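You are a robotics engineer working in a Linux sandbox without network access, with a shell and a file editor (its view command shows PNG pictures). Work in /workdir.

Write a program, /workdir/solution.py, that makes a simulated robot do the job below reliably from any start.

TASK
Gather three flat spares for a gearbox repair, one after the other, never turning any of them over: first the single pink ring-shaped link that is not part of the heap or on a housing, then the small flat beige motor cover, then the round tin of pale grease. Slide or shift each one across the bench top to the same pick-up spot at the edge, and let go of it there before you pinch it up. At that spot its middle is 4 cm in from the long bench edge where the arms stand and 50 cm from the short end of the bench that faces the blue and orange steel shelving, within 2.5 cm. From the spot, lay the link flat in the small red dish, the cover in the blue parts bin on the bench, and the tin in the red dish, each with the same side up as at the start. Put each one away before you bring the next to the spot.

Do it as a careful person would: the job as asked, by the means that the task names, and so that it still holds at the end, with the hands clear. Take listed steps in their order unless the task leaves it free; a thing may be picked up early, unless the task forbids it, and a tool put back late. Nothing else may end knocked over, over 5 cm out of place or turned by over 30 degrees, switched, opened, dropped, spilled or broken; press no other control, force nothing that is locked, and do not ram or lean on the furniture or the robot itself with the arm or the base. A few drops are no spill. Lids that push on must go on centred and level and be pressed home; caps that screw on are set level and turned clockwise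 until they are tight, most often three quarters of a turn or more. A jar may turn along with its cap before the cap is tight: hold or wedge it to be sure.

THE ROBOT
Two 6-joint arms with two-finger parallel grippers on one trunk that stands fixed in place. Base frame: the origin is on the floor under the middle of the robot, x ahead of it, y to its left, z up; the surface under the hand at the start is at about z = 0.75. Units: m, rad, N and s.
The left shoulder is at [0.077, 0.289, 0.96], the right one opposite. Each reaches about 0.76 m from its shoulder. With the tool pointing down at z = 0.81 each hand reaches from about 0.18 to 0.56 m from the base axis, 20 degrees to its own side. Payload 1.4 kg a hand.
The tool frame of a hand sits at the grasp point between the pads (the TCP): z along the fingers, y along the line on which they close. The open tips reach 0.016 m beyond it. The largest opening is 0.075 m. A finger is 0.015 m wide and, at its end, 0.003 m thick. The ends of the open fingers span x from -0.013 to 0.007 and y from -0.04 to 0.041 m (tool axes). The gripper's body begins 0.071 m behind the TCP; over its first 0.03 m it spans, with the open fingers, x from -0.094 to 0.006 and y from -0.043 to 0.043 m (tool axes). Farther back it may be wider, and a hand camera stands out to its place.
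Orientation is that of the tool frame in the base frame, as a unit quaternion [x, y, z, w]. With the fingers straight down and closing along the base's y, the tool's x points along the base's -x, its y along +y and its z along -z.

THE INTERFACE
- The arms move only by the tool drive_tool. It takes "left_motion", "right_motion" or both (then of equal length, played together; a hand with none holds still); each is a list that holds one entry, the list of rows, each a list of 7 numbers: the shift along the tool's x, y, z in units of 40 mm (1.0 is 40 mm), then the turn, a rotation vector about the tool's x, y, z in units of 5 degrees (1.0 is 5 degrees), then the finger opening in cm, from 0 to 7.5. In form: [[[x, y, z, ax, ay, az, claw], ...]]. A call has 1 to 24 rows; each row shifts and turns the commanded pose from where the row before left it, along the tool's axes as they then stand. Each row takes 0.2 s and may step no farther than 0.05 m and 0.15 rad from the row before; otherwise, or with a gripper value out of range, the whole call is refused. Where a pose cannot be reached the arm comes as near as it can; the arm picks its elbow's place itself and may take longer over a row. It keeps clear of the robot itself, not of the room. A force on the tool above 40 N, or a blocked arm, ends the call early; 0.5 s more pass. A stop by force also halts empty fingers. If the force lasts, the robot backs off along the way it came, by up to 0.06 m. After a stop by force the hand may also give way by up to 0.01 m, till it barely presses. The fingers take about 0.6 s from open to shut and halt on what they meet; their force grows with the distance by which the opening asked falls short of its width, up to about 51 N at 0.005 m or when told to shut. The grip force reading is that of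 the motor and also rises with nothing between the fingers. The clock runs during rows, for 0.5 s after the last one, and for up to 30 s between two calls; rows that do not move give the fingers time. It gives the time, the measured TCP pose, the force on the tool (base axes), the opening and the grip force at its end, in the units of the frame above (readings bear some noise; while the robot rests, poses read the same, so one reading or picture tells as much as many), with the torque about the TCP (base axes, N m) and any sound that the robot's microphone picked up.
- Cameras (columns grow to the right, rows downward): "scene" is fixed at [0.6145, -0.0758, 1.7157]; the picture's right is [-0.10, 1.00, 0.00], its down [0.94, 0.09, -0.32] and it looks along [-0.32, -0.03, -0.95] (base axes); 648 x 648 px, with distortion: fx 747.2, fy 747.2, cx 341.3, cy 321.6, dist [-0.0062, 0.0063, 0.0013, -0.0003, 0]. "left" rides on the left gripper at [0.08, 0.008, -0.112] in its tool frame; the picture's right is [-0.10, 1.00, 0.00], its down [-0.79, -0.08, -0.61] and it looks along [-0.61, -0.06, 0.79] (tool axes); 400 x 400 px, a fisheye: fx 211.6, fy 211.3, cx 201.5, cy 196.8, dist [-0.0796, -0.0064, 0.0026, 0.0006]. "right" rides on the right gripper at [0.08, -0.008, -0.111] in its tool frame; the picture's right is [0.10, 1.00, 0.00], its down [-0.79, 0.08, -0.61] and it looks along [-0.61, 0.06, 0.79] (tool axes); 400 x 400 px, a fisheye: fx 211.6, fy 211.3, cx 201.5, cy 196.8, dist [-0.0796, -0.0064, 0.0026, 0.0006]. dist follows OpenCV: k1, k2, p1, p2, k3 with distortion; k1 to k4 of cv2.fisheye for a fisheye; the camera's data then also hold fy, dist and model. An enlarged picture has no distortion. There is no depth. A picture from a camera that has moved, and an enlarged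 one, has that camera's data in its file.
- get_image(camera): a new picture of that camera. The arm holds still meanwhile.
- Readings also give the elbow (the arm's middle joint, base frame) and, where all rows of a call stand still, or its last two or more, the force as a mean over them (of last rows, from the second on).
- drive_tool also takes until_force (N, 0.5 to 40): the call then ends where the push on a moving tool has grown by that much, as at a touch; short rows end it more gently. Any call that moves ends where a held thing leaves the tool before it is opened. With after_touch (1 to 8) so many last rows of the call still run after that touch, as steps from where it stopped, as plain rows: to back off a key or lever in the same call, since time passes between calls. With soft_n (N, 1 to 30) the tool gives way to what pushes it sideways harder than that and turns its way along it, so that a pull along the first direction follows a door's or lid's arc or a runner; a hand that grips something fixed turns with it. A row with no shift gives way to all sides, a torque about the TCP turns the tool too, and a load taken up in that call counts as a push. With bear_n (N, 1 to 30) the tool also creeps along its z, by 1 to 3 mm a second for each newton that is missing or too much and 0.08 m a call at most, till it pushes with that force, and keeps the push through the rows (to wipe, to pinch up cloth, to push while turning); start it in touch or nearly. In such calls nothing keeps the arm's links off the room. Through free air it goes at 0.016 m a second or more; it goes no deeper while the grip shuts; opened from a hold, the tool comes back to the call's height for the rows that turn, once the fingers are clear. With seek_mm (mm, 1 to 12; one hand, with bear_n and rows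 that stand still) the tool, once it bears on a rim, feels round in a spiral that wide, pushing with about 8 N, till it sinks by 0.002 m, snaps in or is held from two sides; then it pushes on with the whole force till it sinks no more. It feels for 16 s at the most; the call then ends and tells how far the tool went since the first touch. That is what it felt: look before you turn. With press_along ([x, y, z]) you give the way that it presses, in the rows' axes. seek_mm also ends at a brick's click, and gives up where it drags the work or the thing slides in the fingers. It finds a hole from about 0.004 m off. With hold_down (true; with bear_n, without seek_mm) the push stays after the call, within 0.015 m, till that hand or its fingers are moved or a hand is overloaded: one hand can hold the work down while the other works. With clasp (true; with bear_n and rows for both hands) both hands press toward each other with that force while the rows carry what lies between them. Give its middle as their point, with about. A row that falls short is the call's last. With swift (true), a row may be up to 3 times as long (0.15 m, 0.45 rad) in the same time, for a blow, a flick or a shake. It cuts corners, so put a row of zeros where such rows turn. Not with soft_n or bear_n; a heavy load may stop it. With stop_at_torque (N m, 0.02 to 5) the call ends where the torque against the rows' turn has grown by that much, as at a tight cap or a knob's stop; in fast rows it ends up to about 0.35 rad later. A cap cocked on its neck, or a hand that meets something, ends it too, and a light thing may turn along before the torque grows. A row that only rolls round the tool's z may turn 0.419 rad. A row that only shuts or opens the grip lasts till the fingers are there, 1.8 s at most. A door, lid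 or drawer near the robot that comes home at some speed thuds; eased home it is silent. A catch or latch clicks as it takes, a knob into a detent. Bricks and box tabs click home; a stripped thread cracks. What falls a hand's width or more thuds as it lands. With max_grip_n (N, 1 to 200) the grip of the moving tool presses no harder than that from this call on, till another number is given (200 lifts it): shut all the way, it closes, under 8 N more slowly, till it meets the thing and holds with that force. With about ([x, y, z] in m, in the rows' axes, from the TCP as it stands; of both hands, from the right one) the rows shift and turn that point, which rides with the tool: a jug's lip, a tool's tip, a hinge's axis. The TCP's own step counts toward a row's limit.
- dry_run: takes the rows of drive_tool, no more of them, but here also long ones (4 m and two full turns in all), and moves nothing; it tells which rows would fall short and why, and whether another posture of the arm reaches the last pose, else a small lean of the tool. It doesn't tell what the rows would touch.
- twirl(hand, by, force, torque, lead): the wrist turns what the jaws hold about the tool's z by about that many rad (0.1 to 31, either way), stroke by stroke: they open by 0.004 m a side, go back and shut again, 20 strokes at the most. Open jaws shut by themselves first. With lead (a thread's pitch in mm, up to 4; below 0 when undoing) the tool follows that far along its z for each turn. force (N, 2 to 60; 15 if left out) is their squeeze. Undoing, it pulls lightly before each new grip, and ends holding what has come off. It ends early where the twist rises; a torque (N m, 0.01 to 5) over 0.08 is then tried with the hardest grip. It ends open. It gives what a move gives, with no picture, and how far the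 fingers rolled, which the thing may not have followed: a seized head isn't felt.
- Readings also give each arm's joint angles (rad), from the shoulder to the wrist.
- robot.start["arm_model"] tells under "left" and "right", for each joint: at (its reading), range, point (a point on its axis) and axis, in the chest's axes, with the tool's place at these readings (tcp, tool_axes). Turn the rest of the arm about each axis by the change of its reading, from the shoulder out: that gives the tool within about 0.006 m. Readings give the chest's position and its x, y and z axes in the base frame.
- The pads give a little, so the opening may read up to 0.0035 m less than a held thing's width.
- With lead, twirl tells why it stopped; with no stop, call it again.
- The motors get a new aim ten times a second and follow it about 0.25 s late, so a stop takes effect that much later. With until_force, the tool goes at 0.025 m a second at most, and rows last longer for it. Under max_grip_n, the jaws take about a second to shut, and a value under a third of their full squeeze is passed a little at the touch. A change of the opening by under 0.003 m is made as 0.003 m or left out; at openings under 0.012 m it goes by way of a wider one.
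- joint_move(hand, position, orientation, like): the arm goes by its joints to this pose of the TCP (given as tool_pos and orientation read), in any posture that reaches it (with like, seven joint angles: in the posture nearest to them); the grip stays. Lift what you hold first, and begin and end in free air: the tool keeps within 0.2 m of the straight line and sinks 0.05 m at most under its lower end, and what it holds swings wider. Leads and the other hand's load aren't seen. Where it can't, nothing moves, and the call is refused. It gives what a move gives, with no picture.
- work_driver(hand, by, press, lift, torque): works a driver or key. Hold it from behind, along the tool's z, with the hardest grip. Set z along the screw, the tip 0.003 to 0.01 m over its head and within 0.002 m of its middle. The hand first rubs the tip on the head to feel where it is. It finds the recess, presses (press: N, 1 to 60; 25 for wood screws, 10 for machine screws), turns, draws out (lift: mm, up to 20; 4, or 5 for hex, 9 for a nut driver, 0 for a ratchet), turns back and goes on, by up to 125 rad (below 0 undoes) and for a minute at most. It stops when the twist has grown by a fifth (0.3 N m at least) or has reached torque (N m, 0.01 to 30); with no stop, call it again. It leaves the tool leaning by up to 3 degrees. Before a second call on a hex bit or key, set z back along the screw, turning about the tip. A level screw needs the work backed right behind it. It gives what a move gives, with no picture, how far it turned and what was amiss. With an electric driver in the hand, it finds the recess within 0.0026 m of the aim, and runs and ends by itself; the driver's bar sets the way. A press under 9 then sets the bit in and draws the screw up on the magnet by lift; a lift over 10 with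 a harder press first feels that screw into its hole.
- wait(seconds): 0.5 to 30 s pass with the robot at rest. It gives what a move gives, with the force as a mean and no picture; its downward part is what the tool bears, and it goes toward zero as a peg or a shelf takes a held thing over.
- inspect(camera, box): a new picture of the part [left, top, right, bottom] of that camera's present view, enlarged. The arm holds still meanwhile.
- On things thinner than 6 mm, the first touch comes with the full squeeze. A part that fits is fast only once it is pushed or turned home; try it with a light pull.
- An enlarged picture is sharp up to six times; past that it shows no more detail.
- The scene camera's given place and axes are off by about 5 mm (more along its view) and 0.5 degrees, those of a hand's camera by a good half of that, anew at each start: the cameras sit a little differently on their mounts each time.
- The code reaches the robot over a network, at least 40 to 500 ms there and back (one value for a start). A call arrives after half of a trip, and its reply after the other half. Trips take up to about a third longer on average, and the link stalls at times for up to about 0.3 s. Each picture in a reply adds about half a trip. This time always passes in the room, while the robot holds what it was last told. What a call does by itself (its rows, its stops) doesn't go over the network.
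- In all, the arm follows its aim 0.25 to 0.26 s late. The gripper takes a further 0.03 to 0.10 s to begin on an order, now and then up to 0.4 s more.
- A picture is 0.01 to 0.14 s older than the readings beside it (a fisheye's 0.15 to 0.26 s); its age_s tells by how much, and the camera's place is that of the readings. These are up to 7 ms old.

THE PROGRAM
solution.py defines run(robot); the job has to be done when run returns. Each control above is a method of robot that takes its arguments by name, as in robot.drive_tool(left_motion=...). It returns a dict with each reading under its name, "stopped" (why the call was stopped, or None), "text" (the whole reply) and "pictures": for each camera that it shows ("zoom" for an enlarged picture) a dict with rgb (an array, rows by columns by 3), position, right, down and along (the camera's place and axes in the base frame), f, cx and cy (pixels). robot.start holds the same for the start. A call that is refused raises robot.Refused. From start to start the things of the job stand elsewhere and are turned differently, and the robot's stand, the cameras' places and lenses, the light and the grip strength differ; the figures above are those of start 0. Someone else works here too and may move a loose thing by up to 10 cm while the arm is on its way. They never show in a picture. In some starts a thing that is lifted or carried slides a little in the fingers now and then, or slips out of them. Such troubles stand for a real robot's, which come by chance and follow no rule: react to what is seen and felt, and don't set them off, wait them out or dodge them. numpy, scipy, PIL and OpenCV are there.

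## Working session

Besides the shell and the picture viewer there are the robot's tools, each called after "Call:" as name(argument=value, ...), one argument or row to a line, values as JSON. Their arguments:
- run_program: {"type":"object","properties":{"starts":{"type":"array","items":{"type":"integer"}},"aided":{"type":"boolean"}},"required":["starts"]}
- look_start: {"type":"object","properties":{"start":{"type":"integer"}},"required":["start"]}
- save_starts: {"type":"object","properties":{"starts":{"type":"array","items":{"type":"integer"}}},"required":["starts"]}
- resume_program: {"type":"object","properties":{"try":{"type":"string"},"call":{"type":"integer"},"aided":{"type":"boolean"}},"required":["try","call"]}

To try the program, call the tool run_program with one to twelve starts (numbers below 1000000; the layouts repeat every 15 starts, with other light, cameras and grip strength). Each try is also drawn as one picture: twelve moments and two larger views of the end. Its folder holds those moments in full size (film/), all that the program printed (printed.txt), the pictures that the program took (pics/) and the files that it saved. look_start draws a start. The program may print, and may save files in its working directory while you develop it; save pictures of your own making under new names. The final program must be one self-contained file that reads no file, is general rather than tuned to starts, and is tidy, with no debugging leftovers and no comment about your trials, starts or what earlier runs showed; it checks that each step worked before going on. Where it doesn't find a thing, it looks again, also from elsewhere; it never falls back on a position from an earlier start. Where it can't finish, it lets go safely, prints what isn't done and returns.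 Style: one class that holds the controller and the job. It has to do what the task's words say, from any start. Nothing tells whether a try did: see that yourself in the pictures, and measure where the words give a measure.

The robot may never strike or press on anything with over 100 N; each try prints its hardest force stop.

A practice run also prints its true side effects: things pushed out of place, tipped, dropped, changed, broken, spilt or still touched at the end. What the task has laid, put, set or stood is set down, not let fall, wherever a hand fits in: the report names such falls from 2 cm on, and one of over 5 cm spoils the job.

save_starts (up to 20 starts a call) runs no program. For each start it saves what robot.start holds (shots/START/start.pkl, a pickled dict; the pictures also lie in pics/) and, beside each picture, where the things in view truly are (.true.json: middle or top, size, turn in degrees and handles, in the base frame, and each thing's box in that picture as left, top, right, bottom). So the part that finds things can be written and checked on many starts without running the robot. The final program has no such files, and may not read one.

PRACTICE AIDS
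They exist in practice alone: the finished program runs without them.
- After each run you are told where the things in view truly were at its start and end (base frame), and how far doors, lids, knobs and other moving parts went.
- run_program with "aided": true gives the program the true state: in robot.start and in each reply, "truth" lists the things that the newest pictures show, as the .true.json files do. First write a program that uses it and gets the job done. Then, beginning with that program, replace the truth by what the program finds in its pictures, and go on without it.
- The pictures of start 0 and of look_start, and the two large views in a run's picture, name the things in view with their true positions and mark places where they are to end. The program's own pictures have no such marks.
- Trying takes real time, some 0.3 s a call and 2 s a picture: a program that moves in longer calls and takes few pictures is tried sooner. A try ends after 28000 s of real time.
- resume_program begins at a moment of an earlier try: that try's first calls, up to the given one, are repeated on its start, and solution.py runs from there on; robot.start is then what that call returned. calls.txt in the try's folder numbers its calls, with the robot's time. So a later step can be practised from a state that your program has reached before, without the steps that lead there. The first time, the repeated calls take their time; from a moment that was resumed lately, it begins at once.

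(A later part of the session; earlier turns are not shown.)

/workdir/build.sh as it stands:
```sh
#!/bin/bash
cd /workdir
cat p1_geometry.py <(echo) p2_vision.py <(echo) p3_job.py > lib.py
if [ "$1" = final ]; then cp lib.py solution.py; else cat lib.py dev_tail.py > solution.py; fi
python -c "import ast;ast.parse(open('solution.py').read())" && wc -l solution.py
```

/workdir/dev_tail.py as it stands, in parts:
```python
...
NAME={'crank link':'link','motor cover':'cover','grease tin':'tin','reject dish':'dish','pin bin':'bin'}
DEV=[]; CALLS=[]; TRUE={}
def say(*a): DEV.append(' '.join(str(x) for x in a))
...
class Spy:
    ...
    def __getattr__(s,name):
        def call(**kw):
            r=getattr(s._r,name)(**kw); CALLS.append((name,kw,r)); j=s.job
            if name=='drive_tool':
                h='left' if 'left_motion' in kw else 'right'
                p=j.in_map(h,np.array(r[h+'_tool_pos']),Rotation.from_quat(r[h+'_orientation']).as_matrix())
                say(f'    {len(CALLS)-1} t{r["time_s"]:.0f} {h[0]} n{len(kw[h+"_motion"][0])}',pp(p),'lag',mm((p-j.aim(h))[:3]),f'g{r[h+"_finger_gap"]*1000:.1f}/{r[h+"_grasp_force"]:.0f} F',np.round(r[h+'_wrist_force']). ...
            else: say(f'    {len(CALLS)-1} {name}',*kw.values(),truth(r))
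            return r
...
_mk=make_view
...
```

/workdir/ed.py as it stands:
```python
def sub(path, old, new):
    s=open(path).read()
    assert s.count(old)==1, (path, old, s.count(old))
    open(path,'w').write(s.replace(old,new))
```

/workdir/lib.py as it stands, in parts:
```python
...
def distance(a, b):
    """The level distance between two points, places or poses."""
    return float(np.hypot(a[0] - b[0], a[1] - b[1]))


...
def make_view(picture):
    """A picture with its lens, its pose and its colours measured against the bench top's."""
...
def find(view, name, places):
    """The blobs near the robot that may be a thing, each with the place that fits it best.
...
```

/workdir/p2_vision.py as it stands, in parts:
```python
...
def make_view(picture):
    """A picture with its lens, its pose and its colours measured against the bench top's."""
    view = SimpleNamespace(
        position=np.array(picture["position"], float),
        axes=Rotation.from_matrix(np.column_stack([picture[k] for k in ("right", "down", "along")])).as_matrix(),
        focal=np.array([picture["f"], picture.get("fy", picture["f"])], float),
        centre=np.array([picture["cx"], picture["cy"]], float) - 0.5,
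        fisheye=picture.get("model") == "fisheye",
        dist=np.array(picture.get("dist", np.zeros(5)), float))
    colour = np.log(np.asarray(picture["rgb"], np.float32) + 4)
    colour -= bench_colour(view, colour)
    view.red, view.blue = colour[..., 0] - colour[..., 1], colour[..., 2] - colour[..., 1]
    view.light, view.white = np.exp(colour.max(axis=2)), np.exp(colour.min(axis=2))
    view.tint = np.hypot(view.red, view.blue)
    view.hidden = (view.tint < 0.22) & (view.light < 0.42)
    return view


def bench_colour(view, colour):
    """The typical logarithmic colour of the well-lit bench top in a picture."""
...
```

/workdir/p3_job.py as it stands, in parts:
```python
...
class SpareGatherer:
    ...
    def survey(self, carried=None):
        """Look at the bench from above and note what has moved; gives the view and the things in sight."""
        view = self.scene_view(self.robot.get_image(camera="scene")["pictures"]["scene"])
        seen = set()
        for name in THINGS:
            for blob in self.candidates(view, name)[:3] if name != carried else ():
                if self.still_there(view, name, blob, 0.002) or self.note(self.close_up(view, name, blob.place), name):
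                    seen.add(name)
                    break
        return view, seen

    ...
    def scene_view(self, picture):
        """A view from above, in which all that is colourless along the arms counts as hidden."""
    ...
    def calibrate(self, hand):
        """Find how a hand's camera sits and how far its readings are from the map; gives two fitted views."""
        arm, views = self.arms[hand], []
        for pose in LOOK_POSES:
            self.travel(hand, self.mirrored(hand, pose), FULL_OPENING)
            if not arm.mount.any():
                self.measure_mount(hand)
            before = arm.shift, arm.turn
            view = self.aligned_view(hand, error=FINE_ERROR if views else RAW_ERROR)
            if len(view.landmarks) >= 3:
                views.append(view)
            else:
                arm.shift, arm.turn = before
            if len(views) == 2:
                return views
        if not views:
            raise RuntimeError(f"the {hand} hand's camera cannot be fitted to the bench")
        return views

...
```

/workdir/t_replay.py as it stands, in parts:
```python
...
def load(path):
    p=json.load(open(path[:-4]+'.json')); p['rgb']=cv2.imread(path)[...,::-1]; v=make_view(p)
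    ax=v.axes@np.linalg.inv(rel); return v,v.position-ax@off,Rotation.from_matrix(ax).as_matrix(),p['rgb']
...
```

```bash
cd /workdir && python - <<'EOF'
import glob,cv2,numpy as np,os
rows=[]
for d,cam in (('runs/022_start101','right'),('runs/036_start203','right'),('runs/020_start66','left'),('runs/034_start1025','left')):
    fs=sorted(glob.glob(f'{d}/pics/*_{cam}.png'),key=lambda f:int(os.path.basename(f).split('_')[0]))
    pick=[fs[i] for i in np.linspace(len(fs)*0.45,len(fs)-1,6).astype(int)]
    row=[]
    for f in pick:
        im=cv2.resize(cv2.imread(f)[60:300,80:320],(200,200),interpolation=cv2.INTER_AREA); cv2.putText(im,d.split('start')[1]+' '+os.path.basename(f)[:3],(3,14),0,.5,(0,0,255),1); row.append(im)
    rows.append(np.hstack(row)); print(d,open(d+'/printed.txt').read()[-300:].replace('\n',' | '))
cv2.imwrite('/tmp/v.png',np.vstack(rows))
EOF
sed -n 60,100p dev_tail.py | cut -c1-260
```

```text
runs/022_start101 The link lies in the dish. | The cover lies in the bin. | The tin lies in the dish. | 
runs/036_start203 Trouble with the tin: it is no longer at the spot. | The link lies in the dish. | The cover lies in the bin. | The tin lies in the dish. | 
runs/020_start66 The link lies in the dish. | The cover lies in the bin. | The tin lies in the dish. | 
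runs/034_start1025 The link lies in the dish. | The cover lies in the bin. | The tin lies in the dish. | 
_av=SpareGatherer.aligned_view
def aligned_view(j,h,*a,**k):
    s0=j.arms[h].shift; v=_av(j,h,*a,**k)
    say('   align',h,','.join(v.landmarks),'d',mm(j.arms[h].shift-s0),'shift',mm(j.arms[h].shift),'turn',np.round(Rotation.from_matrix(j.arms[h].turn).as_rotvec(degrees=True),1)); return v
SpareGatherer.aligned_view=aligned_view
VIEWS=[]
_mk=make_view
def make_view(p):
    v=_mk(p); v.call=len(CALLS)-1; return v
_note=SpareGatherer.note
def note(j,v,n,*a):
    VIEWS.append(('note',v.call,n,v.position,v.axes,dict(j.places),dict(TRUE))); return _note(j,v,n,*a)
SpareGatherer.note=note
_fc=fit_camera
def fit_camera(v,pivot,places,edge,spread):
    VIEWS.append(('fit',v.call,(pivot,edge,spread),v.position,v.axes,dict(places),dict(TRUE))); return _fc(v,pivot,places,edge,spread)
_cbt=SpareGatherer.calibrate_by_touch
def cbt(j,h,z): say('   touch',h,f'dz {(j.pose(h)[2]-z)*1000:.1f}'); _cbt(j,h,z)
SpareGatherer.calibrate_by_touch=cbt
def run(robot):
    resumed='arm_model' not in robot.start
    if resumed: robot.start.update(RESUME_START); SpareGatherer.stated_camera=lambda j,h: np.array([.08,.008*SIDES[h],-.1115])
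    spy=Spy(robot); j=SpareGatherer(spy); spy.job=j
    if resumed:
        for a in j.arms.values(): a.unsure=True
    try: j.run()
    except Exception: say(traceback.format_exc()); print(traceback.format_exc()[-600:])
    finally:
        pickle.dump(VIEWS,open('views.pkl','wb'))
        open('dev.txt','w').write('\n'.join(DEV)+'\n')
        pickle.dump([(n,k,{**r,'pictures':{c:{**p,'rgb':None} for c,p in (r.get('pictures') or {}).items()}}) for n,k,r in CALLS],open('log.pkl','wb'))
RESUME_START={'arm_model': {'left': {'at': [0.58259, 0.35064, 0.0, 1.40429, 1.38509, 1.579, 0.58451], 'range': [[-2.58309, 3.01942], [-1.53589, 2.05949], [0.0, 0.0], [0.03491, 3.05433], [-1.53589, 1.53589], [0.03491, 3.10669], [-2.05949, 2.05949]], 'point': [[
```

View /tmp/v.png

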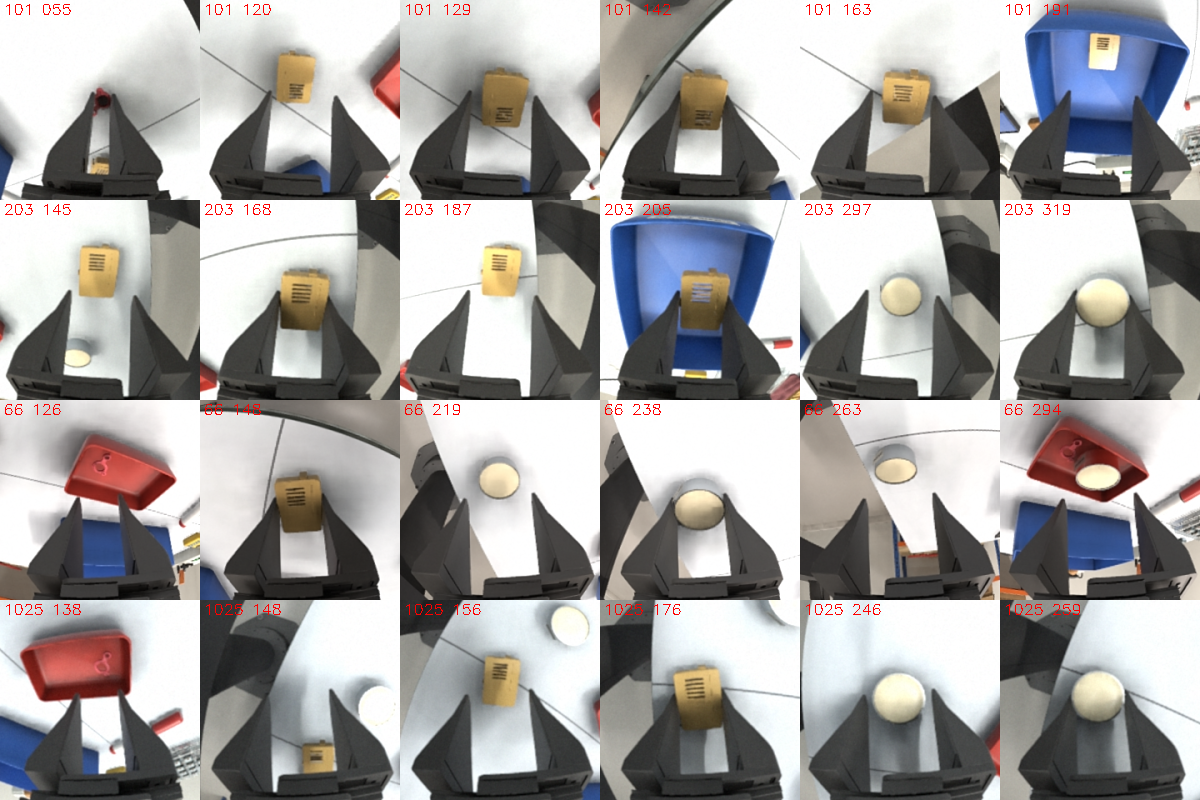

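```bash
cd /workdir && python - <<'EOF'
from ed import sub
sub('p2_vision.py','''    colour -= bench_colour(view, colour)
''','''    bench = bench_colour(view, colour)
    colour -= bench
    view.burnt_out = np.exp(bench.min()) - 4 > 252
''')
sub('p3_job.py','''        """Look at the bench from above and note what has moved; gives the view and the things in sight."""
        view = self.scene_view(self.robot.get_image(camera="scene")["pictures"]["scene"])
''','''        """Look at the bench from above and note what has moved; gives the view and the things in sight.

        Small things fade in a picture that is burnt out, so its colours count double.
        """
        view = self.scene_view(self.robot.get_image(camera="scene")["pictures"]["scene"])
        if view.burnt_out:
            view.red, view.blue = 2 * view.red, 2 * view.blue
''')
sub('p3_job.py','''            if len(view.landmarks) >= 3:
''','''            if len(view.landmarks) >= np.clip(len(self.places), 2, 3):
''')
EOF
./build.sh dev; sed -i 's/^    P={}$/    P={}\n    if v.burnt_out: v.red,v.blue=2*v.red,2*v.blue/' dbg_expo.py; python dbg_expo.py runs/052_start1061 runs/018_start26 runs/019_start53; head -30 summ.py | cut -c1-200
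```

```text
1461 solution.py
1061 clipped share 0.38 found ['dish', 'bin', 'link', 'cover'] ['link 0.26', 'cover 0.59', 'tin 0.00']
26 clipped share 0.29 found ['dish', 'bin', 'link', 'cover'] ['link 0.70', 'cover 1.00', 'tin 0.01']
53 clipped share 0.05 found ['dish', 'bin', 'link', 'cover', 'tin'] ['link 0.46', 'cover 0.59', 'tin 0.15']
"""summ.py RUNDIR... : judge aided runs from the truth in their logs"""
import sys, pickle, re, numpy as np
NAME={'crank link':'link','motor cover':'cover','grease tin':'tin','reject dish':'dish','pin bin':'bin'}
REST={'link':.752,'cover':.756,'tin':.760}
for run in sys.argv[1:]:
    L=pickle.load(open(run+'/log.pkl','rb')); dev=open(run+'/dev.txt').read().split('\n')
    T={}; H=[]; spot=None; first={}
    for n,k,r in L:
        for t in r.get('truth') or []:
            if t['name'] in NAME and 'centre' in t:
                T[NAME[t['name']]]=np.r_[t['centre'],t.get('yaw',0),t.get('tilt',0)]; first.setdefault(NAME[t['name']],T[NAME[t['name']]])
            if 'strip' in t['name']: spot=np.array([t['top'][0]-.095,t['top'][1]-.35])
        H.append(dict(T))
    phase=None; call=0; segs=[]
    for line in dev:
        m=re.match(r'    (\d+) ',line)
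        if m:
            call=int(m.group(1))
            if segs: segs[-1]['end']=call
        elif line.startswith('== slide_to_spot') or line.startswith('== put_away'): segs.append(dict(kind=line.split()[1],name=line.split()[2],start=call,end=call,rel=None,pinch=None,bad=''))
        elif line.startswith('== release') and segs and segs[-1]['rel'] is None: segs[-1]['rel']=call
        elif line.startswith('== withdraw') and segs and 'stop' not in segs[-1]: segs[-1]['stop']=call
        elif line.startswith('  !! slide_to') or line.startswith('  !! put_away'): segs[-1]['bad']=line[5:].split(' ',1)[1][:70]
    out=[]
    for s in segs:
        n=s['name']; ks=[k for k in range(s['start'],s.get('stop',s['end'])+1) if n in H[k]]; a=np.array([H[k][n] for k in ks])
        if s['bad']: out.append(f"  {s['kind'][:3]} {n} @{s['start']} !! {s['bad']} -> {np.round(a[-1][:3]*1000)} t{a[-1][4]:.0f}"); continue
        if s['kind'].startswith('slide'):
            out.append(f"  sli {n} err {np.linalg.norm(a[-1,:2]-spot)*1000 if spot is not None else -1:.0f} lift {(a[:,2].max()-REST[n])*1000:.0f} tilt {a[:,4].max():.0f}")
        else:
```

Call:
run_program(
  starts=[1061,26],
  aided=true,
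)

```text
start 1061: the program ran to its end; ended at 424 s after 327 calls; force stops 0; side effects: none; picture: runs/053_start1061/film.png
truly, at the start (base frame, m): crank link middle [0.442, -0.117, 0.752], turned -162.0 degrees; bare bench strip top [0.395, 0.25, 0.75], turned 90.0 degrees; reject dish top [0.505, 0.048, 0.754], turned -85.0 degrees; motor cover middle [0.412, -0.05, 0.756], turned 125.0 degrees; pin bin top [0.594, -0.228, 0.754], turned 75.0 degrees; grease tin middle [0.39, 0.17, 0.76], turned 144.0 degrees; reject dish middle [0.505, 0.048, 0.762], turned -85.0 degrees; pin bin middle [0.594, -0.228, 0.787], turned 75.0 degrees
truly, at the end (base frame, m): crank link middle [0.512, 0.076, 0.756], turned -25.0 degrees; bare bench strip top [0.395, 0.25, 0.75], turned 90.0 degrees; reject dish top [0.505, 0.05, 0.754], turned -85.0 degrees; motor cover middle [0.555, -0.22, 0.76], turned -15.0 degrees; pin bin top [0.594, -0.228, 0.754], turned 75.0 degrees; grease tin middle [0.505, 0.039, 0.764], turned 100.0 degrees; bare housing middle [0.611, 0.396, 0.761], turned 81.0 degrees
truly, parts that move: zero key slides from 0 (shut) to 2 (open) mm: -0 at the start, -0 to -0 on the way, -0 at the end; count key slides from 0 (shut) to 2 (open) mm: -0 at the start, -0 to -0 on the way, -0 at the end; contact arm turns from -4 (shut) to 100 (open) degrees: 100 at the start, 100 to 100 on the way, 100 at the end
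Trouble with the link: it is no longer at the spot.
The link lies in the dish.
The cover lies in the bin.
The tin lies in the dish.

start 26: the program ran to its end; ended at 366 s after 293 calls; force stops 0; side effects: none; picture: runs/053_start26/film.png
truly, at the start (base frame, m): crank link middle [0.442, -0.117, 0.752], turned -162.0 degrees; bare bench strip top [0.395, 0.25, 0.75], turned 90.0 degrees; reject dish top [0.505, 0.048, 0.754], turned -85.0 degrees; motor cover middle [0.412, -0.05, 0.756], turned 125.0 degrees; pin bin top [0.594, -0.228, 0.754], turned 75.0 degrees; grease tin middle [0.39, 0.17, 0.76], turned 144.0 degrees; reject dish middle [0.505, 0.048, 0.762], turned -85.0 degrees; pin bin middle [0.594, -0.228, 0.787], turned 75.0 degrees; rubber stamp middle [0.7, -0.37, 0.789], turned -180.0 degrees
truly, at the end (base frame, m): crank link middle [0.507, 0.07, 0.756], turned -24.0 degrees; bare bench strip top [0.395, 0.25, 0.75], turned 90.0 degrees; reject dish top [0.507, 0.047, 0.754], turned -85.0 degrees; motor cover middle [0.553, -0.219, 0.76], turned -13.0 degrees; pin bin top [0.594, -0.228, 0.754], turned 75.0 degrees; grease tin middle [0.51, 0.037, 0.764], turned -121.0 degrees; bare housing middle [0.611, 0.396, 0.761], turned 81.0 degrees
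truly, parts that move: zero key slides from 0 (shut) to 2 (open) mm: -0 at the start, -0 to -0 on the way, -0 at the end; count key slides from 0 (shut) to 2 (open) mm: -0 at the start, -0 to -0 on the way, -0 at the end; contact arm turns from -4 (shut) to 100 (open) degrees: 100 at the start, 100 to 100 on the way, 100 at the end
The link lies in the dish.
The cover lies in the bin.
The tin lies in the dish.
```

```bash
cd /workdir && python summ.py runs/053_start* | cut -c1-420; grep -E "prepare|survey" runs/053_start1061/dev.txt | sed -E 's/\[[^]]*\] d/ d/g' | cut -c1-200 | head -24; grep -E "note tin" runs/053_start1061/dev.txt | cut -c1-140 | head -30
```

```text
053_start1061 t424 F15 | link -25,9,z756,t0 cover -2,40,z760,t0 tin 11,-1,z764,t0 | moved dish 2/0 bin 0/0 
     sli link err 4 lift 0 tilt 2
     put link @66 !! it is no longer at the spot -> [ 339. -166.  752.] t0
     sli link err 6 lift 1 tilt 1  put link drop 0 z 756 t0/3  sli cover err 8 lift 1 tilt 1  put cover drop 2 z 760 t0/2  sli tin err 5 lift 1 tilt 2  put tin drop 0 z 764 t0/2
053_start26 t366 F14 | link -23,2,z756,t0 cover -2,42,z760,t0 tin 10,2,z764,t0 | moved dish 2/0 bin 0/0 
     sli link err 6 lift 0 tilt 1  put link drop 0 z 756 t0/4  sli cover err 8 lift 3 tilt 1  put cover drop 0 z 760 t0/2  sli tin err 6 lift 1 tilt 3  put tin drop 0 z 764 t0/2
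   survey dish d[-14.5 6.9] bin d[-15.3 11.5] link d[-16.0 10.6] cover d[-14.2 8.2] (1.0s)
   prepare spot [286.0 -88.7 750.0] edge [246.1 245.7] mounts [2.6 0.0 0.2] [2.6 -0.9 -1.8] spot err [1.1 1.9] (2.0s)
   survey dish d[-14.5 6.9] bin d[-15.3 11.5] link d[-16.0 10.6] cover d[-14.2 8.2] (0.3s)
   survey dish d[-14.5 6.9] bin d[-15.3 11.5] link d[-16.0 10.6] cover d[-14.2 8.2] (0.3s)
   survey dish d[-14.5 6.9] bin d[-15.3 11.5] link? d[-16.0 10.6] cover d[-14.2 8.2] tin? d[-15.3 7.5] (0.3s)
   survey dish d[-14.5 6.9] bin d[-15.3 11.5] link d[-15.4 7.6] cover d[-14.2 8.2] tin? d[-15.3 7.5] (0.3s)
   survey dish d[-14.5 6.9] bin d[-15.3 11.5] link d[-16.1 10.2] cover d[-14.2 8.2] tin? d[-15.3 7.5] (0.5s)
   survey dish d[-14.5 6.9] bin d[-15.3 11.5] link d[-16.0 9.2] cover d[-14.2 8.2] tin? d[-15.3 7.5] (0.3s)
   survey dish d[-14.5 6.9] bin d[-15.3 11.5] link d[-16.8 9.3] cover d[-14.2 8.2] tin? d[-15.3 7.5] (0.3s)
   survey dish d[-14.5 6.9] bin d[-15.3 11.5] link? d[-16.8 9.3] cover d[-14.2 8.2] tin? d[-15.3 7.5] (0.3s)
   survey dish d[-14.5 6.9] bin d[-15.3 11.5] link d[-15.9 9.6] cover d[-14.2 8.2] tin? d[-15.3 7.5] (0.5s)
   survey dish d[-14.5 6.9] bin d[-15.3 11.5] link d[-15.9 9.6] cover d[-14.2 8.2] tin? d[-15.3 7.5] (0.3s)
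   survey dish? d[-14.5 6.9] bin d[-15.3 11.5] link? d[-16.1 6.4] cover d[-14.2 8.2] tin? d[-15.3 7.5] (0.1s)
   survey dish d[-14.4 7.0] bin d[-15.3 11.5] link d[-11.4 4.9] cover d[-14.2 8.2] tin? d[-15.3 7.5] (0.4s)
   survey dish d[-14.4 7.0] bin d[-15.3 11.5] link d[-14.4 3.8] cover d[-14.2 8.2] tin? d[-15.3 7.5] (0.5s)
   survey dish d[-14.4 7.0] bin d[-15.3 11.5] link d[-14.4 3.8] cover d[-14.2 8.2] tin? d[-15.3 7.5] (0.3s)
   survey dish d[-14.4 7.0] bin d[-15.3 11.5] link d[-14.4 3.8] cover d[-13.3 7.3] tin? d[-15.3 7.5] (0.4s)
   survey dish d[-14.4 7.0] bin d[-15.3 11.5] link d[-14.4 3.8] cover? d[-13.3 7.3] tin? d[-15.3 7.5] (0.3s)
   survey dish d[-14.4 7.0] bin d[-15.3 11.5] link d[-14.4 3.8] cover? d[-13.1 0.7] tin? d[-15.3 7.5] (0.2s)
   survey dish d[-14.4 7.0] bin d[-15.3 11.5] link d[-14.4 3.8] cover d[-15.7 11.4] tin? d[-15.3 7.5] (0.3s)
   survey dish d[-14.4 7.0] bin d[-15.3 11.5] link d[-14.4 3.8] cover d[-15.7 11.4] tin? d[-15.3 7.5] (0.3s)
   survey dish d[-14.4 7.0] bin d[-15.3 11.5] link d[-14.4 3.8] cover d[-15.7 11.4] tin? d[-15.3 7.5] (0.3s)
   survey dish d[-14.4 7.0] bin d[-15.3 11.5] link d[-14.4 3.8] cover d[-15.7 11.4] tin? d[-15.4 8.1] (0.3s)
   survey dish d[-14.4 7.0] bin d[-15.3 11.5] link d[-14.4 3.8] cover d[-15.7 11.4] tin? d[-13.6 16.2] (0.3s)
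   note tin () True [374.7 177.5 750.0 160 1] d[-15.3 7.5] cands 0.77/1.27/0.77 (0.0s)
   note tin (0.004,) False  cands  (0.0s)
   note tin (0.004,) False  cands  (0.0s)
   note tin () True [374.6 178.1 750.0 11 1] d[-15.4 8.1] cands 0.75/1.25/0.75 (0.0s)
   note tin (0.004,) True [374.6 178.1 750.0 11 1] d[-15.4 8.1] cands 0.98/1.03/0.98 (0.0s)
   note tin () True [374.8 178.1 750.0 155 1] d[-15.2 8.1] cands 0.98/1.03/0.98 (0.0s)
   note tin () True [373.9 177.8 750.0 158 1] d[-16.1 7.8] cands 0.98/0.98/0.98 (0.0s)
   note tin () True [285.5 -89.5 750.0 59 1] d[-13.5 15.5] cands 0.91/1.11/0.91 (0.0s)
   note tin (0.004,) True [285.5 -89.5 750.0 59 1] d[-13.5 15.5] cands 0.97/1.04/0.97 (0.0s)
   note tin () True [285.9 -89.6 750.0 24 1] d[-13.1 15.4] cands 0.97/1.04/0.97 (0.0s)
   note tin () True [285.5 -88.5 750.0 26 1] d[-13.5 16.5] cands 0.97/0.87/0.97 (0.0s)
   note tin () True [491.0 47.3 754.0 169 1] d[-14.0 8.3] cands 0.96/1.04/0.96 (0.0s)
```

Call:
save_starts(
  starts=[2006,2021,2036,2051,2066,2081,2096,2111,2126,2141,2156,2171,2186,2201,2216,2231,2246,2261,2276,2291],
)

```text
shots/2006: start.pkl, pics/000_scene.true.json, pics/000_right.true.json, pics/000_left.true.json
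shots/2021: start.pkl, pics/000_scene.true.json, pics/000_right.true.json, pics/000_left.true.json
shots/2036: start.pkl, pics/000_scene.true.json, pics/000_right.true.json, pics/000_left.true.json
shots/2051: start.pkl, pics/000_scene.true.json, pics/000_right.true.json, pics/000_left.true.json
shots/2066: start.pkl, pics/000_scene.true.json, pics/000_right.true.json, pics/000_left.true.json
shots/2081: start.pkl, pics/000_scene.true.json, pics/000_right.true.json, pics/000_left.true.json
shots/2096: start.pkl, pics/000_scene.true.json, pics/000_right.true.json, pics/000_left.true.json
shots/2111: start.pkl, pics/000_scene.true.json, pics/000_right.true.json, pics/000_left.true.json
shots/2126: start.pkl, pics/000_scene.true.json, pics/000_right.true.json, pics/000_left.true.json
shots/2141: start.pkl, pics/000_scene.true.json, pics/000_right.true.json, pics/000_left.true.json
shots/2156: start.pkl, pics/000_scene.true.json, pics/000_right.true.json, pics/000_left.true.json
shots/2171: start.pkl, pics/000_scene.true.json, pics/000_right.true.json, pics/000_left.true.json
shots/2186: start.pkl, pics/000_scene.true.json, pics/000_right.true.json, pics/000_left.true.json
shots/2201: start.pkl, pics/000_scene.true.json, pics/000_right.true.json, pics/000_left.true.json
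shots/2216: start.pkl, pics/000_scene.true.json, pics/000_right.true.json, pics/000_left.true.json
shots/2231: start.pkl, pics/000_scene.true.json, pics/000_right.true.json, pics/000_left.true.json
shots/2246: start.pkl, pics/000_scene.true.json, pics/000_right.true.json, pics/000_left.true.json
shots/2261: start.pkl, pics/000_scene.true.json, pics/000_right.true.json, pics/000_left.true.json
shots/2276: start.pkl, pics/000_scene.true.json, pics/000_right.true.json, pics/000_left.true.json
shots/2291: start.pkl, pics/000_scene.true.json, pics/000_right.true.json, pics/000_left.true.json
```

```bash
cd /workdir && python - <<'EOF'
import glob,cv2,numpy as np,collections
by=collections.defaultdict(dict)
for f in sorted(glob.glob('runs/*/pics/000_scene.png')+glob.glob('shots/*/pics/000_scene.png')):
    s=int(f.split('/')[1].split('start')[-1]); by[s%15][s]=round(float((cv2.imread(f).min(axis=2)>=253).mean()),2)
for l in sorted(by): print(l,len(by[l]),[(s,v) for s,v in sorted(by[l].items(),key=lambda kv:-kv[1]) if v>0.02])
EOF
```

```text
0 17 []
1 21 [(136, 0.04), (31, 0.03)]
2 18 [(32, 0.09), (77, 0.03)]
3 16 [(168, 0.04)]
4 15 [(199, 0.05), (259, 0.03), (1039, 0.03)]
5 15 [(1025, 0.04)]
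6 18 [(201, 0.03)]
7 16 [(67, 0.03), (1057, 0.03)]
8 16 [(53, 0.07), (113, 0.03), (1013, 0.03), (203, 0.03)]
9 15 []
10 16 []
11 35 [(1061, 0.39), (26, 0.28), (71, 0.04)]
12 14 [(1017, 0.04)]
13 14 [(1018, 0.03), (1048, 0.03)]
14 13 [(239, 0.04), (209, 0.03)]
```

```bash
cd /workdir && python - <<'EOF'
from ed import sub
sub('dev_tail.py','''            r=getattr(s._r,name)(**kw); CALLS.append((name,kw,r)); j=s.job
''','''            r=getattr(s._r,name)(**kw); CALLS.append((name,kw,r)); j=s.job
            if BURN and kw.get('camera')=='scene':
                for c,p in r['pictures'].items():
                    b=np.exp(bench_colour(_mk(p),np.log(np.asarray(p['rgb'],np.float32)+4)))-4
                    p['rgb']=np.uint8(np.clip(np.asarray(p['rgb'],np.float32)*(BURN if c=='scene' else BURN*.88)/b.min(),0,255))
''')
sub('dev_tail.py','DEV=[]; CALLS=[]; TRUE={}','BURN=340\nDEV=[]; CALLS=[]; TRUE={}')
EOF
./build.sh dev
```

```text
1466 solution.py
```

Call:
run_program(
  starts=[263,264,265,267,268,270,272,273],
  aided=true,
)

```text
start 263: the program ran to its end; ended at 522 s after 346 calls; force stops 0; side effects: none; picture: runs/055_start263/film.png
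truly, at the start (base frame, m): crank link middle [0.37, -0.091, 0.752], turned -95.0 degrees; bare bench strip top [0.345, 0.3, 0.75], turned 90.0 degrees; reject dish top [0.455, 0.132, 0.754], turned 29.0 degrees; motor cover middle [0.265, 0.083, 0.756], turned 77.0 degrees; pin bin top [0.511, -0.14, 0.754], turned -84.0 degrees; grease tin middle [0.312, 0.195, 0.76], turned 73.0 degrees; pin bin middle [0.511, -0.14, 0.787], turned -84.0 degrees; reject dish middle [0.455, 0.132, 0.762], turned 29.0 degrees; marker pen middle [0.61, 0.03, 0.759], turned 102.0 degrees; rubber stamp middle [0.65, -0.32, 0.789], turned -180.0 degrees
truly, at the end (base frame, m): crank link middle [0.476, 0.144, 0.756], turned -88.0 degrees; bare bench strip top [0.345, 0.3, 0.75], turned 90.0 degrees; reject dish top [0.455, 0.132, 0.754], turned 29.0 degrees; motor cover middle [0.477, -0.146, 0.76], turned 6.0 degrees; pin bin top [0.511, -0.14, 0.754], turned -84.0 degrees; grease tin middle [0.445, 0.13, 0.764], turned 86.0 degrees; bare housing middle [0.561, 0.446, 0.761], turned 81.0 degrees; ink pad middle [0.575, -0.425, 0.758], turned 90.0 degrees
truly, parts that move: contact arm turns from -4 (shut) to 100 (open) degrees: 100 at the start, 100 to 100 on the way, 100 at the end
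Trouble with the link: the left hand stopped (stopped in row 21 (left hand): the held thing left the tool; the commanded pose is now the measured one).
The link lies in the dish.
The cover lies in the bin.
The tin lies in the dish.

start 264: the program ran to its end; ended at 552 s after 413 calls; force stops 0; side effects: none; picture: runs/055_start264/film.png
truly, at the start (base frame, m): crank link middle [0.45, 0.001, 0.752], turned 6.0 degrees; bare bench strip top [0.395, 0.35, 0.75], turned 90.0 degrees; reject dish top [0.493, 0.095, 0.754], turned 114.0 degrees; motor cover middle [0.403, 0.184, 0.756], turned 95.0 degrees; pin bin top [0.603, -0.123, 0.754], turned -106.0 degrees; grease tin middle [0.396, 0.282, 0.76], turned 78.0 degrees; reject dish middle [0.493, 0.095, 0.762], turned 114.0 degrees; ink pad middle [0.625, -0.375, 0.758], turned 90.0 degrees
truly, at the end (base frame, m): crank link middle [0.493, 0.118, 0.756], turned -169.0 degrees; bare bench strip top [0.395, 0.35, 0.75], turned 90.0 degrees; reject dish top [0.493, 0.095, 0.754], turned 113.0 degrees; motor cover middle [0.556, -0.112, 0.76], turned -1.0 degrees; pin bin top [0.603, -0.123, 0.754], turned -106.0 degrees; grease tin middle [0.502, 0.088, 0.764], turned -41.0 degrees; bare housing middle [0.611, 0.496, 0.761], turned 81.0 degrees
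truly, parts that move: zero key slides from 0 (shut) to 2 (open) mm: -0 at the start, -0 to -0 on the way, -0 at the end; count key slides from 0 (shut) to 2 (open) mm: -0 at the start, -0 to -0 on the way, -0 at the end
Trouble with the tin: the left hand stopped (stopped in row 11 (left hand): the held thing left the tool; the commanded pose is now the measured one).
Trouble with the tin: the left hand stopped (stopped in row 22 (left hand): the held thing left the tool; the commanded pose is now the measured one).
The link lies in the dish.
The cover lies in the bin.
The tin lies in the dish.

start 265: the program ran to its end; ended at 346 s after 293 calls; force stops 0; side effects: none; picture: runs/055_start265/film.png
truly, at the start (base frame, m): crank link middle [0.344, -0.166, 0.752], turned -48.0 degrees; bare bench strip top [0.345, 0.25, 0.75], turned 90.0 degrees; reject dish top [0.471, -0.06, 0.754], turned -33.0 degrees; motor cover middle [0.262, 0.037, 0.756], turned 87.0 degrees; pin bin top [0.509, -0.246, 0.754], turned -80.0 degrees; grease tin middle [0.325, 0.059, 0.76], turned 105.0 degrees; reject dish middle [0.471, -0.06, 0.762], turned -33.0 degrees; pin bin middle [0.509, -0.246, 0.787], turned -80.0 degrees; marker pen middle [0.61, -0.02, 0.759], turned 102.0 degrees
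truly, at the end (base frame, m): crank link middle [0.485, -0.075, 0.756], turned 43.0 degrees; bare bench strip top [0.345, 0.25, 0.75], turned 90.0 degrees; reject dish top [0.471, -0.06, 0.754], turned -33.0 degrees; motor cover middle [0.481, -0.252, 0.76], turned 9.0 degrees; pin bin top [0.509, -0.246, 0.754], turned -80.0 degrees; grease tin middle [0.462, -0.056, 0.764], turned 44.0 degrees; bare housing middle [0.561, 0.396, 0.761], turned 81.0 degrees; pin bin middle [0.509, -0.246, 0.787], turned -80.0 degrees; ink pad middle [0.575, -0.475, 0.758], turned 90.0 degrees; bare housing middle [0.559, 0.648, 0.761], turned 94.0 degrees; screw tray middle [0.615, 0.525, 0.758], turned 93.0 degrees
truly, parts that move: zero key slides from 0 (shut) to 2 (open) mm: -0 at the start, -0 to -0 on the way, -0 at the end; count key slides from 0 (shut) to 2 (open) mm: -0 at the start, -0 to -0 on the way, -0 at the end; contact arm turns from -4 (shut) to 100 (open) degrees: 100 at the start, 100 to 100 on the way, 100 at the end
The link lies in the dish.
The cover lies in the bin.
The tin lies in the dish.

start 267: the program ran to its end; ended at 364 s after 308 calls; force stops 0; side effects: none; picture: runs/055_start267/film.png
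truly, at the start (base frame, m): crank link middle [0.371, -0.095, 0.752], turned 133.0 degrees; bare bench strip top [0.345, 0.3, 0.75], turned 90.0 degrees; reject dish top [0.437, 0.015, 0.754], turned -114.0 degrees; motor cover middle [0.256, 0.061, 0.756], turned 7.0 degrees; pin bin top [0.508, -0.232, 0.754], turned 170.0 degrees; grease tin middle [0.248, 0.144, 0.76], turned 68.0 degrees; pin bin middle [0.508, -0.232, 0.787], turned 170.0 degrees; reject dish middle [0.437, 0.015, 0.762], turned -114.0 degrees; marker pen middle [0.61, 0.03, 0.759], turned 102.0 degrees; rubber stamp middle [0.65, -0.32, 0.789], turned -180.0 degrees
truly, at the end (base frame, m): crank link middle [0.42, -0.007, 0.756], turned 128.0 degrees; bare bench strip top [0.345, 0.3, 0.75], turned 90.0 degrees; reject dish top [0.438, 0.017, 0.754], turned -115.0 degrees; motor cover middle [0.498, -0.275, 0.76], turned 80.0 degrees; pin bin top [0.508, -0.232, 0.754], turned 170.0 degrees; grease tin middle [0.442, 0.023, 0.764], turned -18.0 degrees; pin bin middle [0.508, -0.232, 0.787], turned 170.0 degrees; bare housing middle [0.561, 0.446, 0.761], turned 81.0 degrees; ink pad middle [0.575, -0.425, 0.758], turned 90.0 degrees
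truly, parts that move: count key slides from 0 (shut) to 2 (open) mm: -0 at the start, -0 to -0 on the way, -0 at the end; contact arm turns from -4 (shut) to 100 (open) degrees: 100 at the start, 100 to 100 on the way, 100 at the end; zero key slides from 0 (shut) to 2 (open) mm: -0 at the start, -0 to -0 on the way, -0 at the end
The link lies in the dish.
The cover lies in the bin.
The tin lies in the dish.

start 268: the program ran to its end; ended at 272 s after 222 calls; force stops 0; side effects: none; picture: runs/055_start268/film.png
truly, at the start (base frame, m): crank link middle [0.448, -0.118, 0.752], turned -78.0 degrees; bare bench strip top [0.395, 0.3, 0.75], turned 90.0 degrees; reject dish top [0.487, 0.082, 0.754], turned 94.0 degrees; motor cover middle [0.344, 0.058, 0.756], turned -20.0 degrees; pin bin top [0.555, -0.238, 0.754], turned 178.0 degrees; grease tin middle [0.329, 0.127, 0.76], turned -96.0 degrees; reject dish middle [0.487, 0.082, 0.762], turned 94.0 degrees
truly, at the end (base frame, m): crank link middle [0.491, 0.107, 0.756], turned -24.0 degrees; bare bench strip top [0.395, 0.3, 0.75], turned 90.0 degrees; reject dish top [0.487, 0.082, 0.754], turned 94.0 degrees; motor cover middle [0.543, -0.248, 0.76], turned 178.0 degrees; pin bin top [0.555, -0.238, 0.754], turned 178.0 degrees; grease tin middle [0.329, 0.127, 0.76], turned -96.0 degrees; pin bin middle [0.555, -0.238, 0.787], turned 178.0 degrees; bare housing middle [0.611, 0.446, 0.761], turned 81.0 degrees
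truly, parts that move: count key slides from 0 (shut) to 2 (open) mm: -0 at the start, -0 to -0 on the way, -0 at the end; zero key slides from 0 (shut) to 2 (open) mm: -0 at the start, -0 to -0 on the way, -0 at the end; contact arm turns from -4 (shut) to 100 (open) degrees: 100 at the start, 100 to 100 on the way, 100 at the end
Trouble with the cover: no hand can get at it.
Trouble with the cover: no hand can get at it.
Trouble with the cover: no hand can get at it.
Trouble with the cover: no hand can get at it.
Trouble with the cover: no hand can get at it.
Trouble with the cover: no hand can get at it.
Trouble with the cover: no hand can get at it.
Trouble with the cover: no hand can get at it.
Trouble with the cover: no hand can get at it.
Trouble with the cover: no hand can get at it.
Trouble with the cover: no hand can get at it.
Trouble with the cover: no hand can get at it.
Trouble with the cover: no hand can get at it.
Trouble with the cover: no hand can get at it.
Trouble with the cover: no hand can get at it.
Trouble with the cover: no hand can get at it.
Trouble with the cover: no hand can get at it.
Trouble with the cover: no hand can get at it.
Cannot go on: the cover did not get into the bin.
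The link lies in the dish.
The cover is NOT put away in the bin.
The tin is NOT put away in the dish.

start 270: the program ran to its end; ended at 305 s after 267 calls; force stops 0; side effects: none; picture: runs/055_start270/film.png
truly, at the start (base frame, m): crank link middle [0.416, -0.078, 0.752], turned 80.0 degrees; bare bench strip top [0.395, 0.25, 0.75], turned 90.0 degrees; reject dish top [0.484, 0.013, 0.754], turned 74.0 degrees; motor cover middle [0.291, -0.013, 0.756], turned -152.0 degrees; pin bin top [0.555, -0.252, 0.754], turned 93.0 degrees; grease tin middle [0.35, 0.065, 0.76], turned -95.0 degrees; pin bin middle [0.555, -0.252, 0.787], turned 93.0 degrees; reject dish middle [0.484, 0.013, 0.762], turned 74.0 degrees
truly, at the end (base frame, m): crank link middle [0.474, -0.005, 0.756], turned 134.0 degrees; bare bench strip top [0.395, 0.25, 0.75], turned 90.0 degrees; reject dish top [0.484, 0.016, 0.754], turned 73.0 degrees; motor cover middle [0.521, -0.257, 0.76], turned -178.0 degrees; pin bin top [0.555, -0.252, 0.754], turned 93.0 degrees; grease tin middle [0.486, 0.032, 0.764], turned -56.0 degrees; pin bin middle [0.555, -0.252, 0.787], turned 93.0 degrees; bare housing middle [0.611, 0.396, 0.761], turned 81.0 degrees
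truly, parts that move: count key slides from 0 (shut) to 2 (open) mm: -0 at the start, -0 to -0 on the way, -0 at the end; zero key slides from 0 (shut) to 2 (open) mm: -0 at the start, -0 to -0 on the way, -0 at the end; contact arm turns from -4 (shut) to 100 (open) degrees: 100 at the start, 100 to 100 on the way, 100 at the end
The link lies in the dish.
The cover lies in the bin.
The tin lies in the dish.

start 272: the program ran to its end; ended at 340 s after 286 calls; force stops 0; side effects: none; picture: runs/055_start272/film.png
truly, at the start (base frame, m): crank link middle [0.466, -0.073, 0.752], turned -53.0 degrees; bare bench strip top [0.445, 0.3, 0.75], turned 90.0 degrees; reject dish top [0.535, 0.091, 0.754], turned 3.0 degrees; motor cover middle [0.383, 0.011, 0.756], turned -143.0 degrees; pin bin top [0.606, -0.209, 0.754], turned 1.0 degrees; grease tin middle [0.385, 0.112, 0.76], turned -42.0 degrees; reject dish middle [0.535, 0.091, 0.762], turned 3.0 degrees; pin bin middle [0.606, -0.209, 0.787], turned 1.0 degrees
truly, at the end (base frame, m): crank link middle [0.512, 0.088, 0.756], turned 58.0 degrees; bare bench strip top [0.445, 0.3, 0.75], turned 90.0 degrees; reject dish top [0.535, 0.091, 0.754], turned 3.0 degrees; motor cover middle [0.581, -0.227, 0.76], turned -179.0 degrees; pin bin top [0.606, -0.209, 0.754], turned 1.0 degrees; grease tin middle [0.553, 0.09, 0.764], turned 58.0 degrees
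truly, parts that move: count key slides from 0 (shut) to 2 (open) mm: -0 at the start, -0 to -0 on the way, -0 at the end; zero key slides from 0 (shut) to 2 (open) mm: -0 at the start, -0 to -0 on the way, -0 at the end; contact arm turns from -4 (shut) to 100 (open) degrees: 100 at the start, 100 to 100 on the way, 100 at the end
Trouble with the link: the left hand stopped (stopped in row 3 (left hand): the held thing left the tool; the commanded pose is now the measured one).
The link lies in the dish.
The cover lies in the bin.
The tin lies in the dish.

start 273: the program ran to its end; ended at 380 s after 287 calls; force stops 0; side effects: none; picture: runs/055_start273/film.png
truly, at the start (base frame, m): crank link middle [0.313, -0.159, 0.752], turned -90.0 degrees; bare bench strip top [0.345, 0.25, 0.75], turned 90.0 degrees; reject dish top [0.426, -0.05, 0.754], turned 170.0 degrees; motor cover middle [0.257, 0.021, 0.756], turned -39.0 degrees; pin bin top [0.484, -0.285, 0.754], turned -74.0 degrees; grease tin middle [0.289, 0.094, 0.76], turned -31.0 degrees; pin bin middle [0.484, -0.285, 0.787], turned -74.0 degrees; reject dish middle [0.426, -0.05, 0.762], turned 170.0 degrees; rubber stamp middle [0.65, -0.37, 0.789], turned -180.0 degrees; marker pen middle [0.61, -0.02, 0.759], turned 102.0 degrees; ink pad middle [0.575, -0.475, 0.758], turned 90.0 degrees
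truly, at the end (base frame, m): crank link middle [0.449, -0.059, 0.756], turned -127.0 degrees; bare bench strip top [0.345, 0.25, 0.75], turned 90.0 degrees; reject dish top [0.426, -0.05, 0.754], turned 170.0 degrees; motor cover middle [0.452, -0.296, 0.76], turned 16.0 degrees; pin bin top [0.484, -0.285, 0.754], turned -74.0 degrees; grease tin middle [0.415, -0.049, 0.764], turned -54.0 degrees; pin bin middle [0.484, -0.285, 0.787], turned -74.0 degrees; bare housing middle [0.561, 0.396, 0.761], turned 81.0 degrees; ink pad middle [0.575, -0.475, 0.758], turned 90.0 degrees; bare housing middle [0.559, 0.647, 0.761], turned 94.0 degrees; screw tray middle [0.615, 0.525, 0.758], turned 93.0 degrees
Trouble with the link: the hand's camera does not see it.
The link lies in the dish.
The cover lies in the bin.
The tin lies in the dish.
```

```bash
cd /workdir && python summ.py runs/055_start* | grep -E "^055|!!" | grep -v "no hand" | cut -c1-200; n=$(grep -n "== release" runs/055_start268/dev.txt | tail -1 | cut -d: -f1); tail -n +$n runs/055_start268/dev.txt | grep -vE "^    [0-9]+ t[0-9]" | head -16 | cut -c1-330; python - <<'EOF'
import glob,cv2,numpy as np,os
d='runs/055_start268'
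fs=sorted(glob.glob(f'{d}/pics/*.png'),key=lambda f:int(os.path.basename(f).split('_')[0]))
k=max(i for i,f in enumerate(fs) if 'right' in f or 'left' in f)
T=[]
for f in fs[k:k+4]:
    im=cv2.resize(cv2.imread(f),(300,300),interpolation=cv2.INTER_AREA); cv2.putText(im,os.path.basename(f),(3,14),0,.5,(0,0,255),1); T.append(im)
cv2.imwrite('/tmp/v.png',np.hstack(T))
EOF
```

```text
055_start263 t521 F12 | link 24,0,z756,t0 cover 2,-34,z760,t0 tin -10,3,z764,t0 | moved dish 0/0 bin 0/0 
     put link @71 !! the left hand stopped (stopped in row 21 (left hand): the held thing l -> [382.  89. 752.] t0
055_start264 t551 F12 | link 21,-9,z756,t0 cover 2,-48,z760,t0 tin -10,-6,z764,t0 | moved dish 0/-1 bin 0/0 
     put tin @248 !! the left hand stopped (stopped in row 11 (left hand): the held thing l -> [333.  20. 760.] t0
     put tin @304 !! the left hand stopped (stopped in row 22 (left hand): the held thing l -> [413.  50. 760.] t0
055_start265 t345 F13 | link 20,-5,z756,t0 cover 1,-29,z760,t0 tin -10,-2,z764,t0 | moved dish 0/0 bin 0/0 
055_start267 t363 F10 | link 29,-6,z756,t0 cover 2,44,z760,t0 tin -7,1,z764,t0 | moved dish 2/-1 bin 0/0 
055_start268 t245 F9 | link 25,-6,z756,t0 cover 12,10,z760,t0 tin 56,154,z760,t0 | moved dish 0/0 bin 0/0 
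055_start270 t305 F14 | link -23,3,z756,t0 cover -3,34,z760,t0 tin 16,3,z764,t0 | moved dish 3/-1 bin 0/0 
055_start272 t340 F12 | link -23,-2,z756,t0 cover -25,-18,z760,t0 tin 18,-2,z764,t0 | moved dish 0/0 bin 0/0 
     put link @82 !! the left hand stopped (stopped in row 3 (left hand): the held thing le -> [512.  88. 756.] t0
055_start273 t380 F11 | link -24,5,z756,t0 cover 2,-34,z760,t0 tin 11,1,z764,t0 | moved dish 0/0 bin 0/0 
     sli link @27 !! the hand's camera does not see it -> [293. -88. 752.] t0
== release right
    201 get_image right 
   align right dish,bin d [0.1 -0.9 -0.5] shift [7.9 9.0 1.9] turn [-0.8 -1.  -1.7]
   note cover () True [549.8 -241.4 754.0 178 1] d[6.8 6.6] cands 0.90/1.03/0.90 (0.0s)
== withdraw left right
== locate
    203 get_image scene 
    204 inspect scene [394, 552, 489, 647] 
   note cover () True [712.6 -317.2 750.0 180 1] d[169.6 -69.2] cands 0.84/1.01/0.65 (0.0s)
   survey dish[496.4 90.2 750.0 94 1] d[9.4 8.2] bin[562.7 -230.8 750.0 87 1] d[7.7 7.2] link[501.8 113.2 754.0 -8 1] d[10.8 6.2] cover[712.6 -317.2 750.0 180 1] d[169.6 -69.2] tin?[337.5 135.9 750.0 75 1] d[8.5 8.9] (0.4s)
== slide_to_spot cover bin
   plan_slide None (0.7s)
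  !! hover_over no hand can get at it
  !! slide_to_spot no hand can get at it
== withdraw left right
== locate
```

View /tmp/v.png

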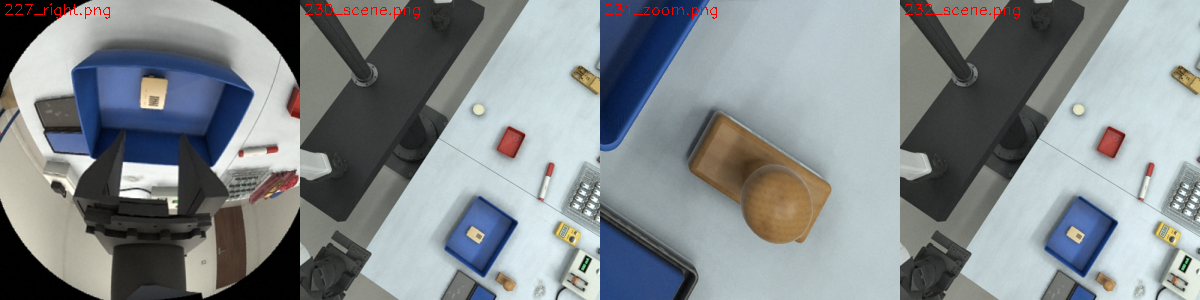

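```bash
cd /workdir && cat > ratio.py <<'EOF'
import glob,json,cv2,numpy as np,collections,os
from lib import *
R=collections.defaultdict(list); seen=set()
for d in sorted(glob.glob('runs/0[2-5]*_start*')):
    s=int(d.split('start')[-1])
    fs=sorted(glob.glob(d+'/pics/*_scene.png'),key=lambda f:int(os.path.basename(f).split('_')[0]))
    if s in seen or len(fs)<3: continue
    seen.add(s)
    t=json.load(open(f'shots/{s%15}/pics/000_scene.true.json')); t=t if isinstance(t,list) else t['things']
    strip=[x['top'] for x in t if 'strip' in x['name']][0]; stamp=np.array([strip[0]+.305,strip[1]-.62]); cov=[x['centre'] for x in t if x['name']=='motor cover'][0]
    f=fs[1]; p=json.load(open(f[:-4]+'.json')); p['rgb']=cv2.imread(f)[...,::-1]; v=make_view(p)
    for b in find(v,'cover',{}):
        k='cover' if distance(b.place,cov)<.035 else 'stamp' if distance(b.place,stamp)<.07 else 'other'
        R[k].append((np.median(v.red[b.mask])/np.median((v.red-v.blue)[b.mask]),b.overlap,b.sure))
for k,a in R.items():
    a=np.array(a,float); print(k,len(a),'ratio',np.round(np.percentile(a[:,0],[0,2,50,98,100]),2),'overlap',np.round(np.percentile(a[:,1],[0,50,90,100]),2),'sure',int(a[:,2].sum()))
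EOF
python ratio.py
```

```text
stamp 162 ratio [0.33 0.42 0.44 0.47 0.47] overlap [0.62 0.79 0.88 0.94] sure 116
other 126 ratio [0.   0.13 0.23 0.36 0.42] overlap [0.48 0.51 0.91 0.96] sure 15
cover 187 ratio [0.21 0.29 0.31 0.34 0.36] overlap [0.55 0.94 0.95 0.96] sure 186
```

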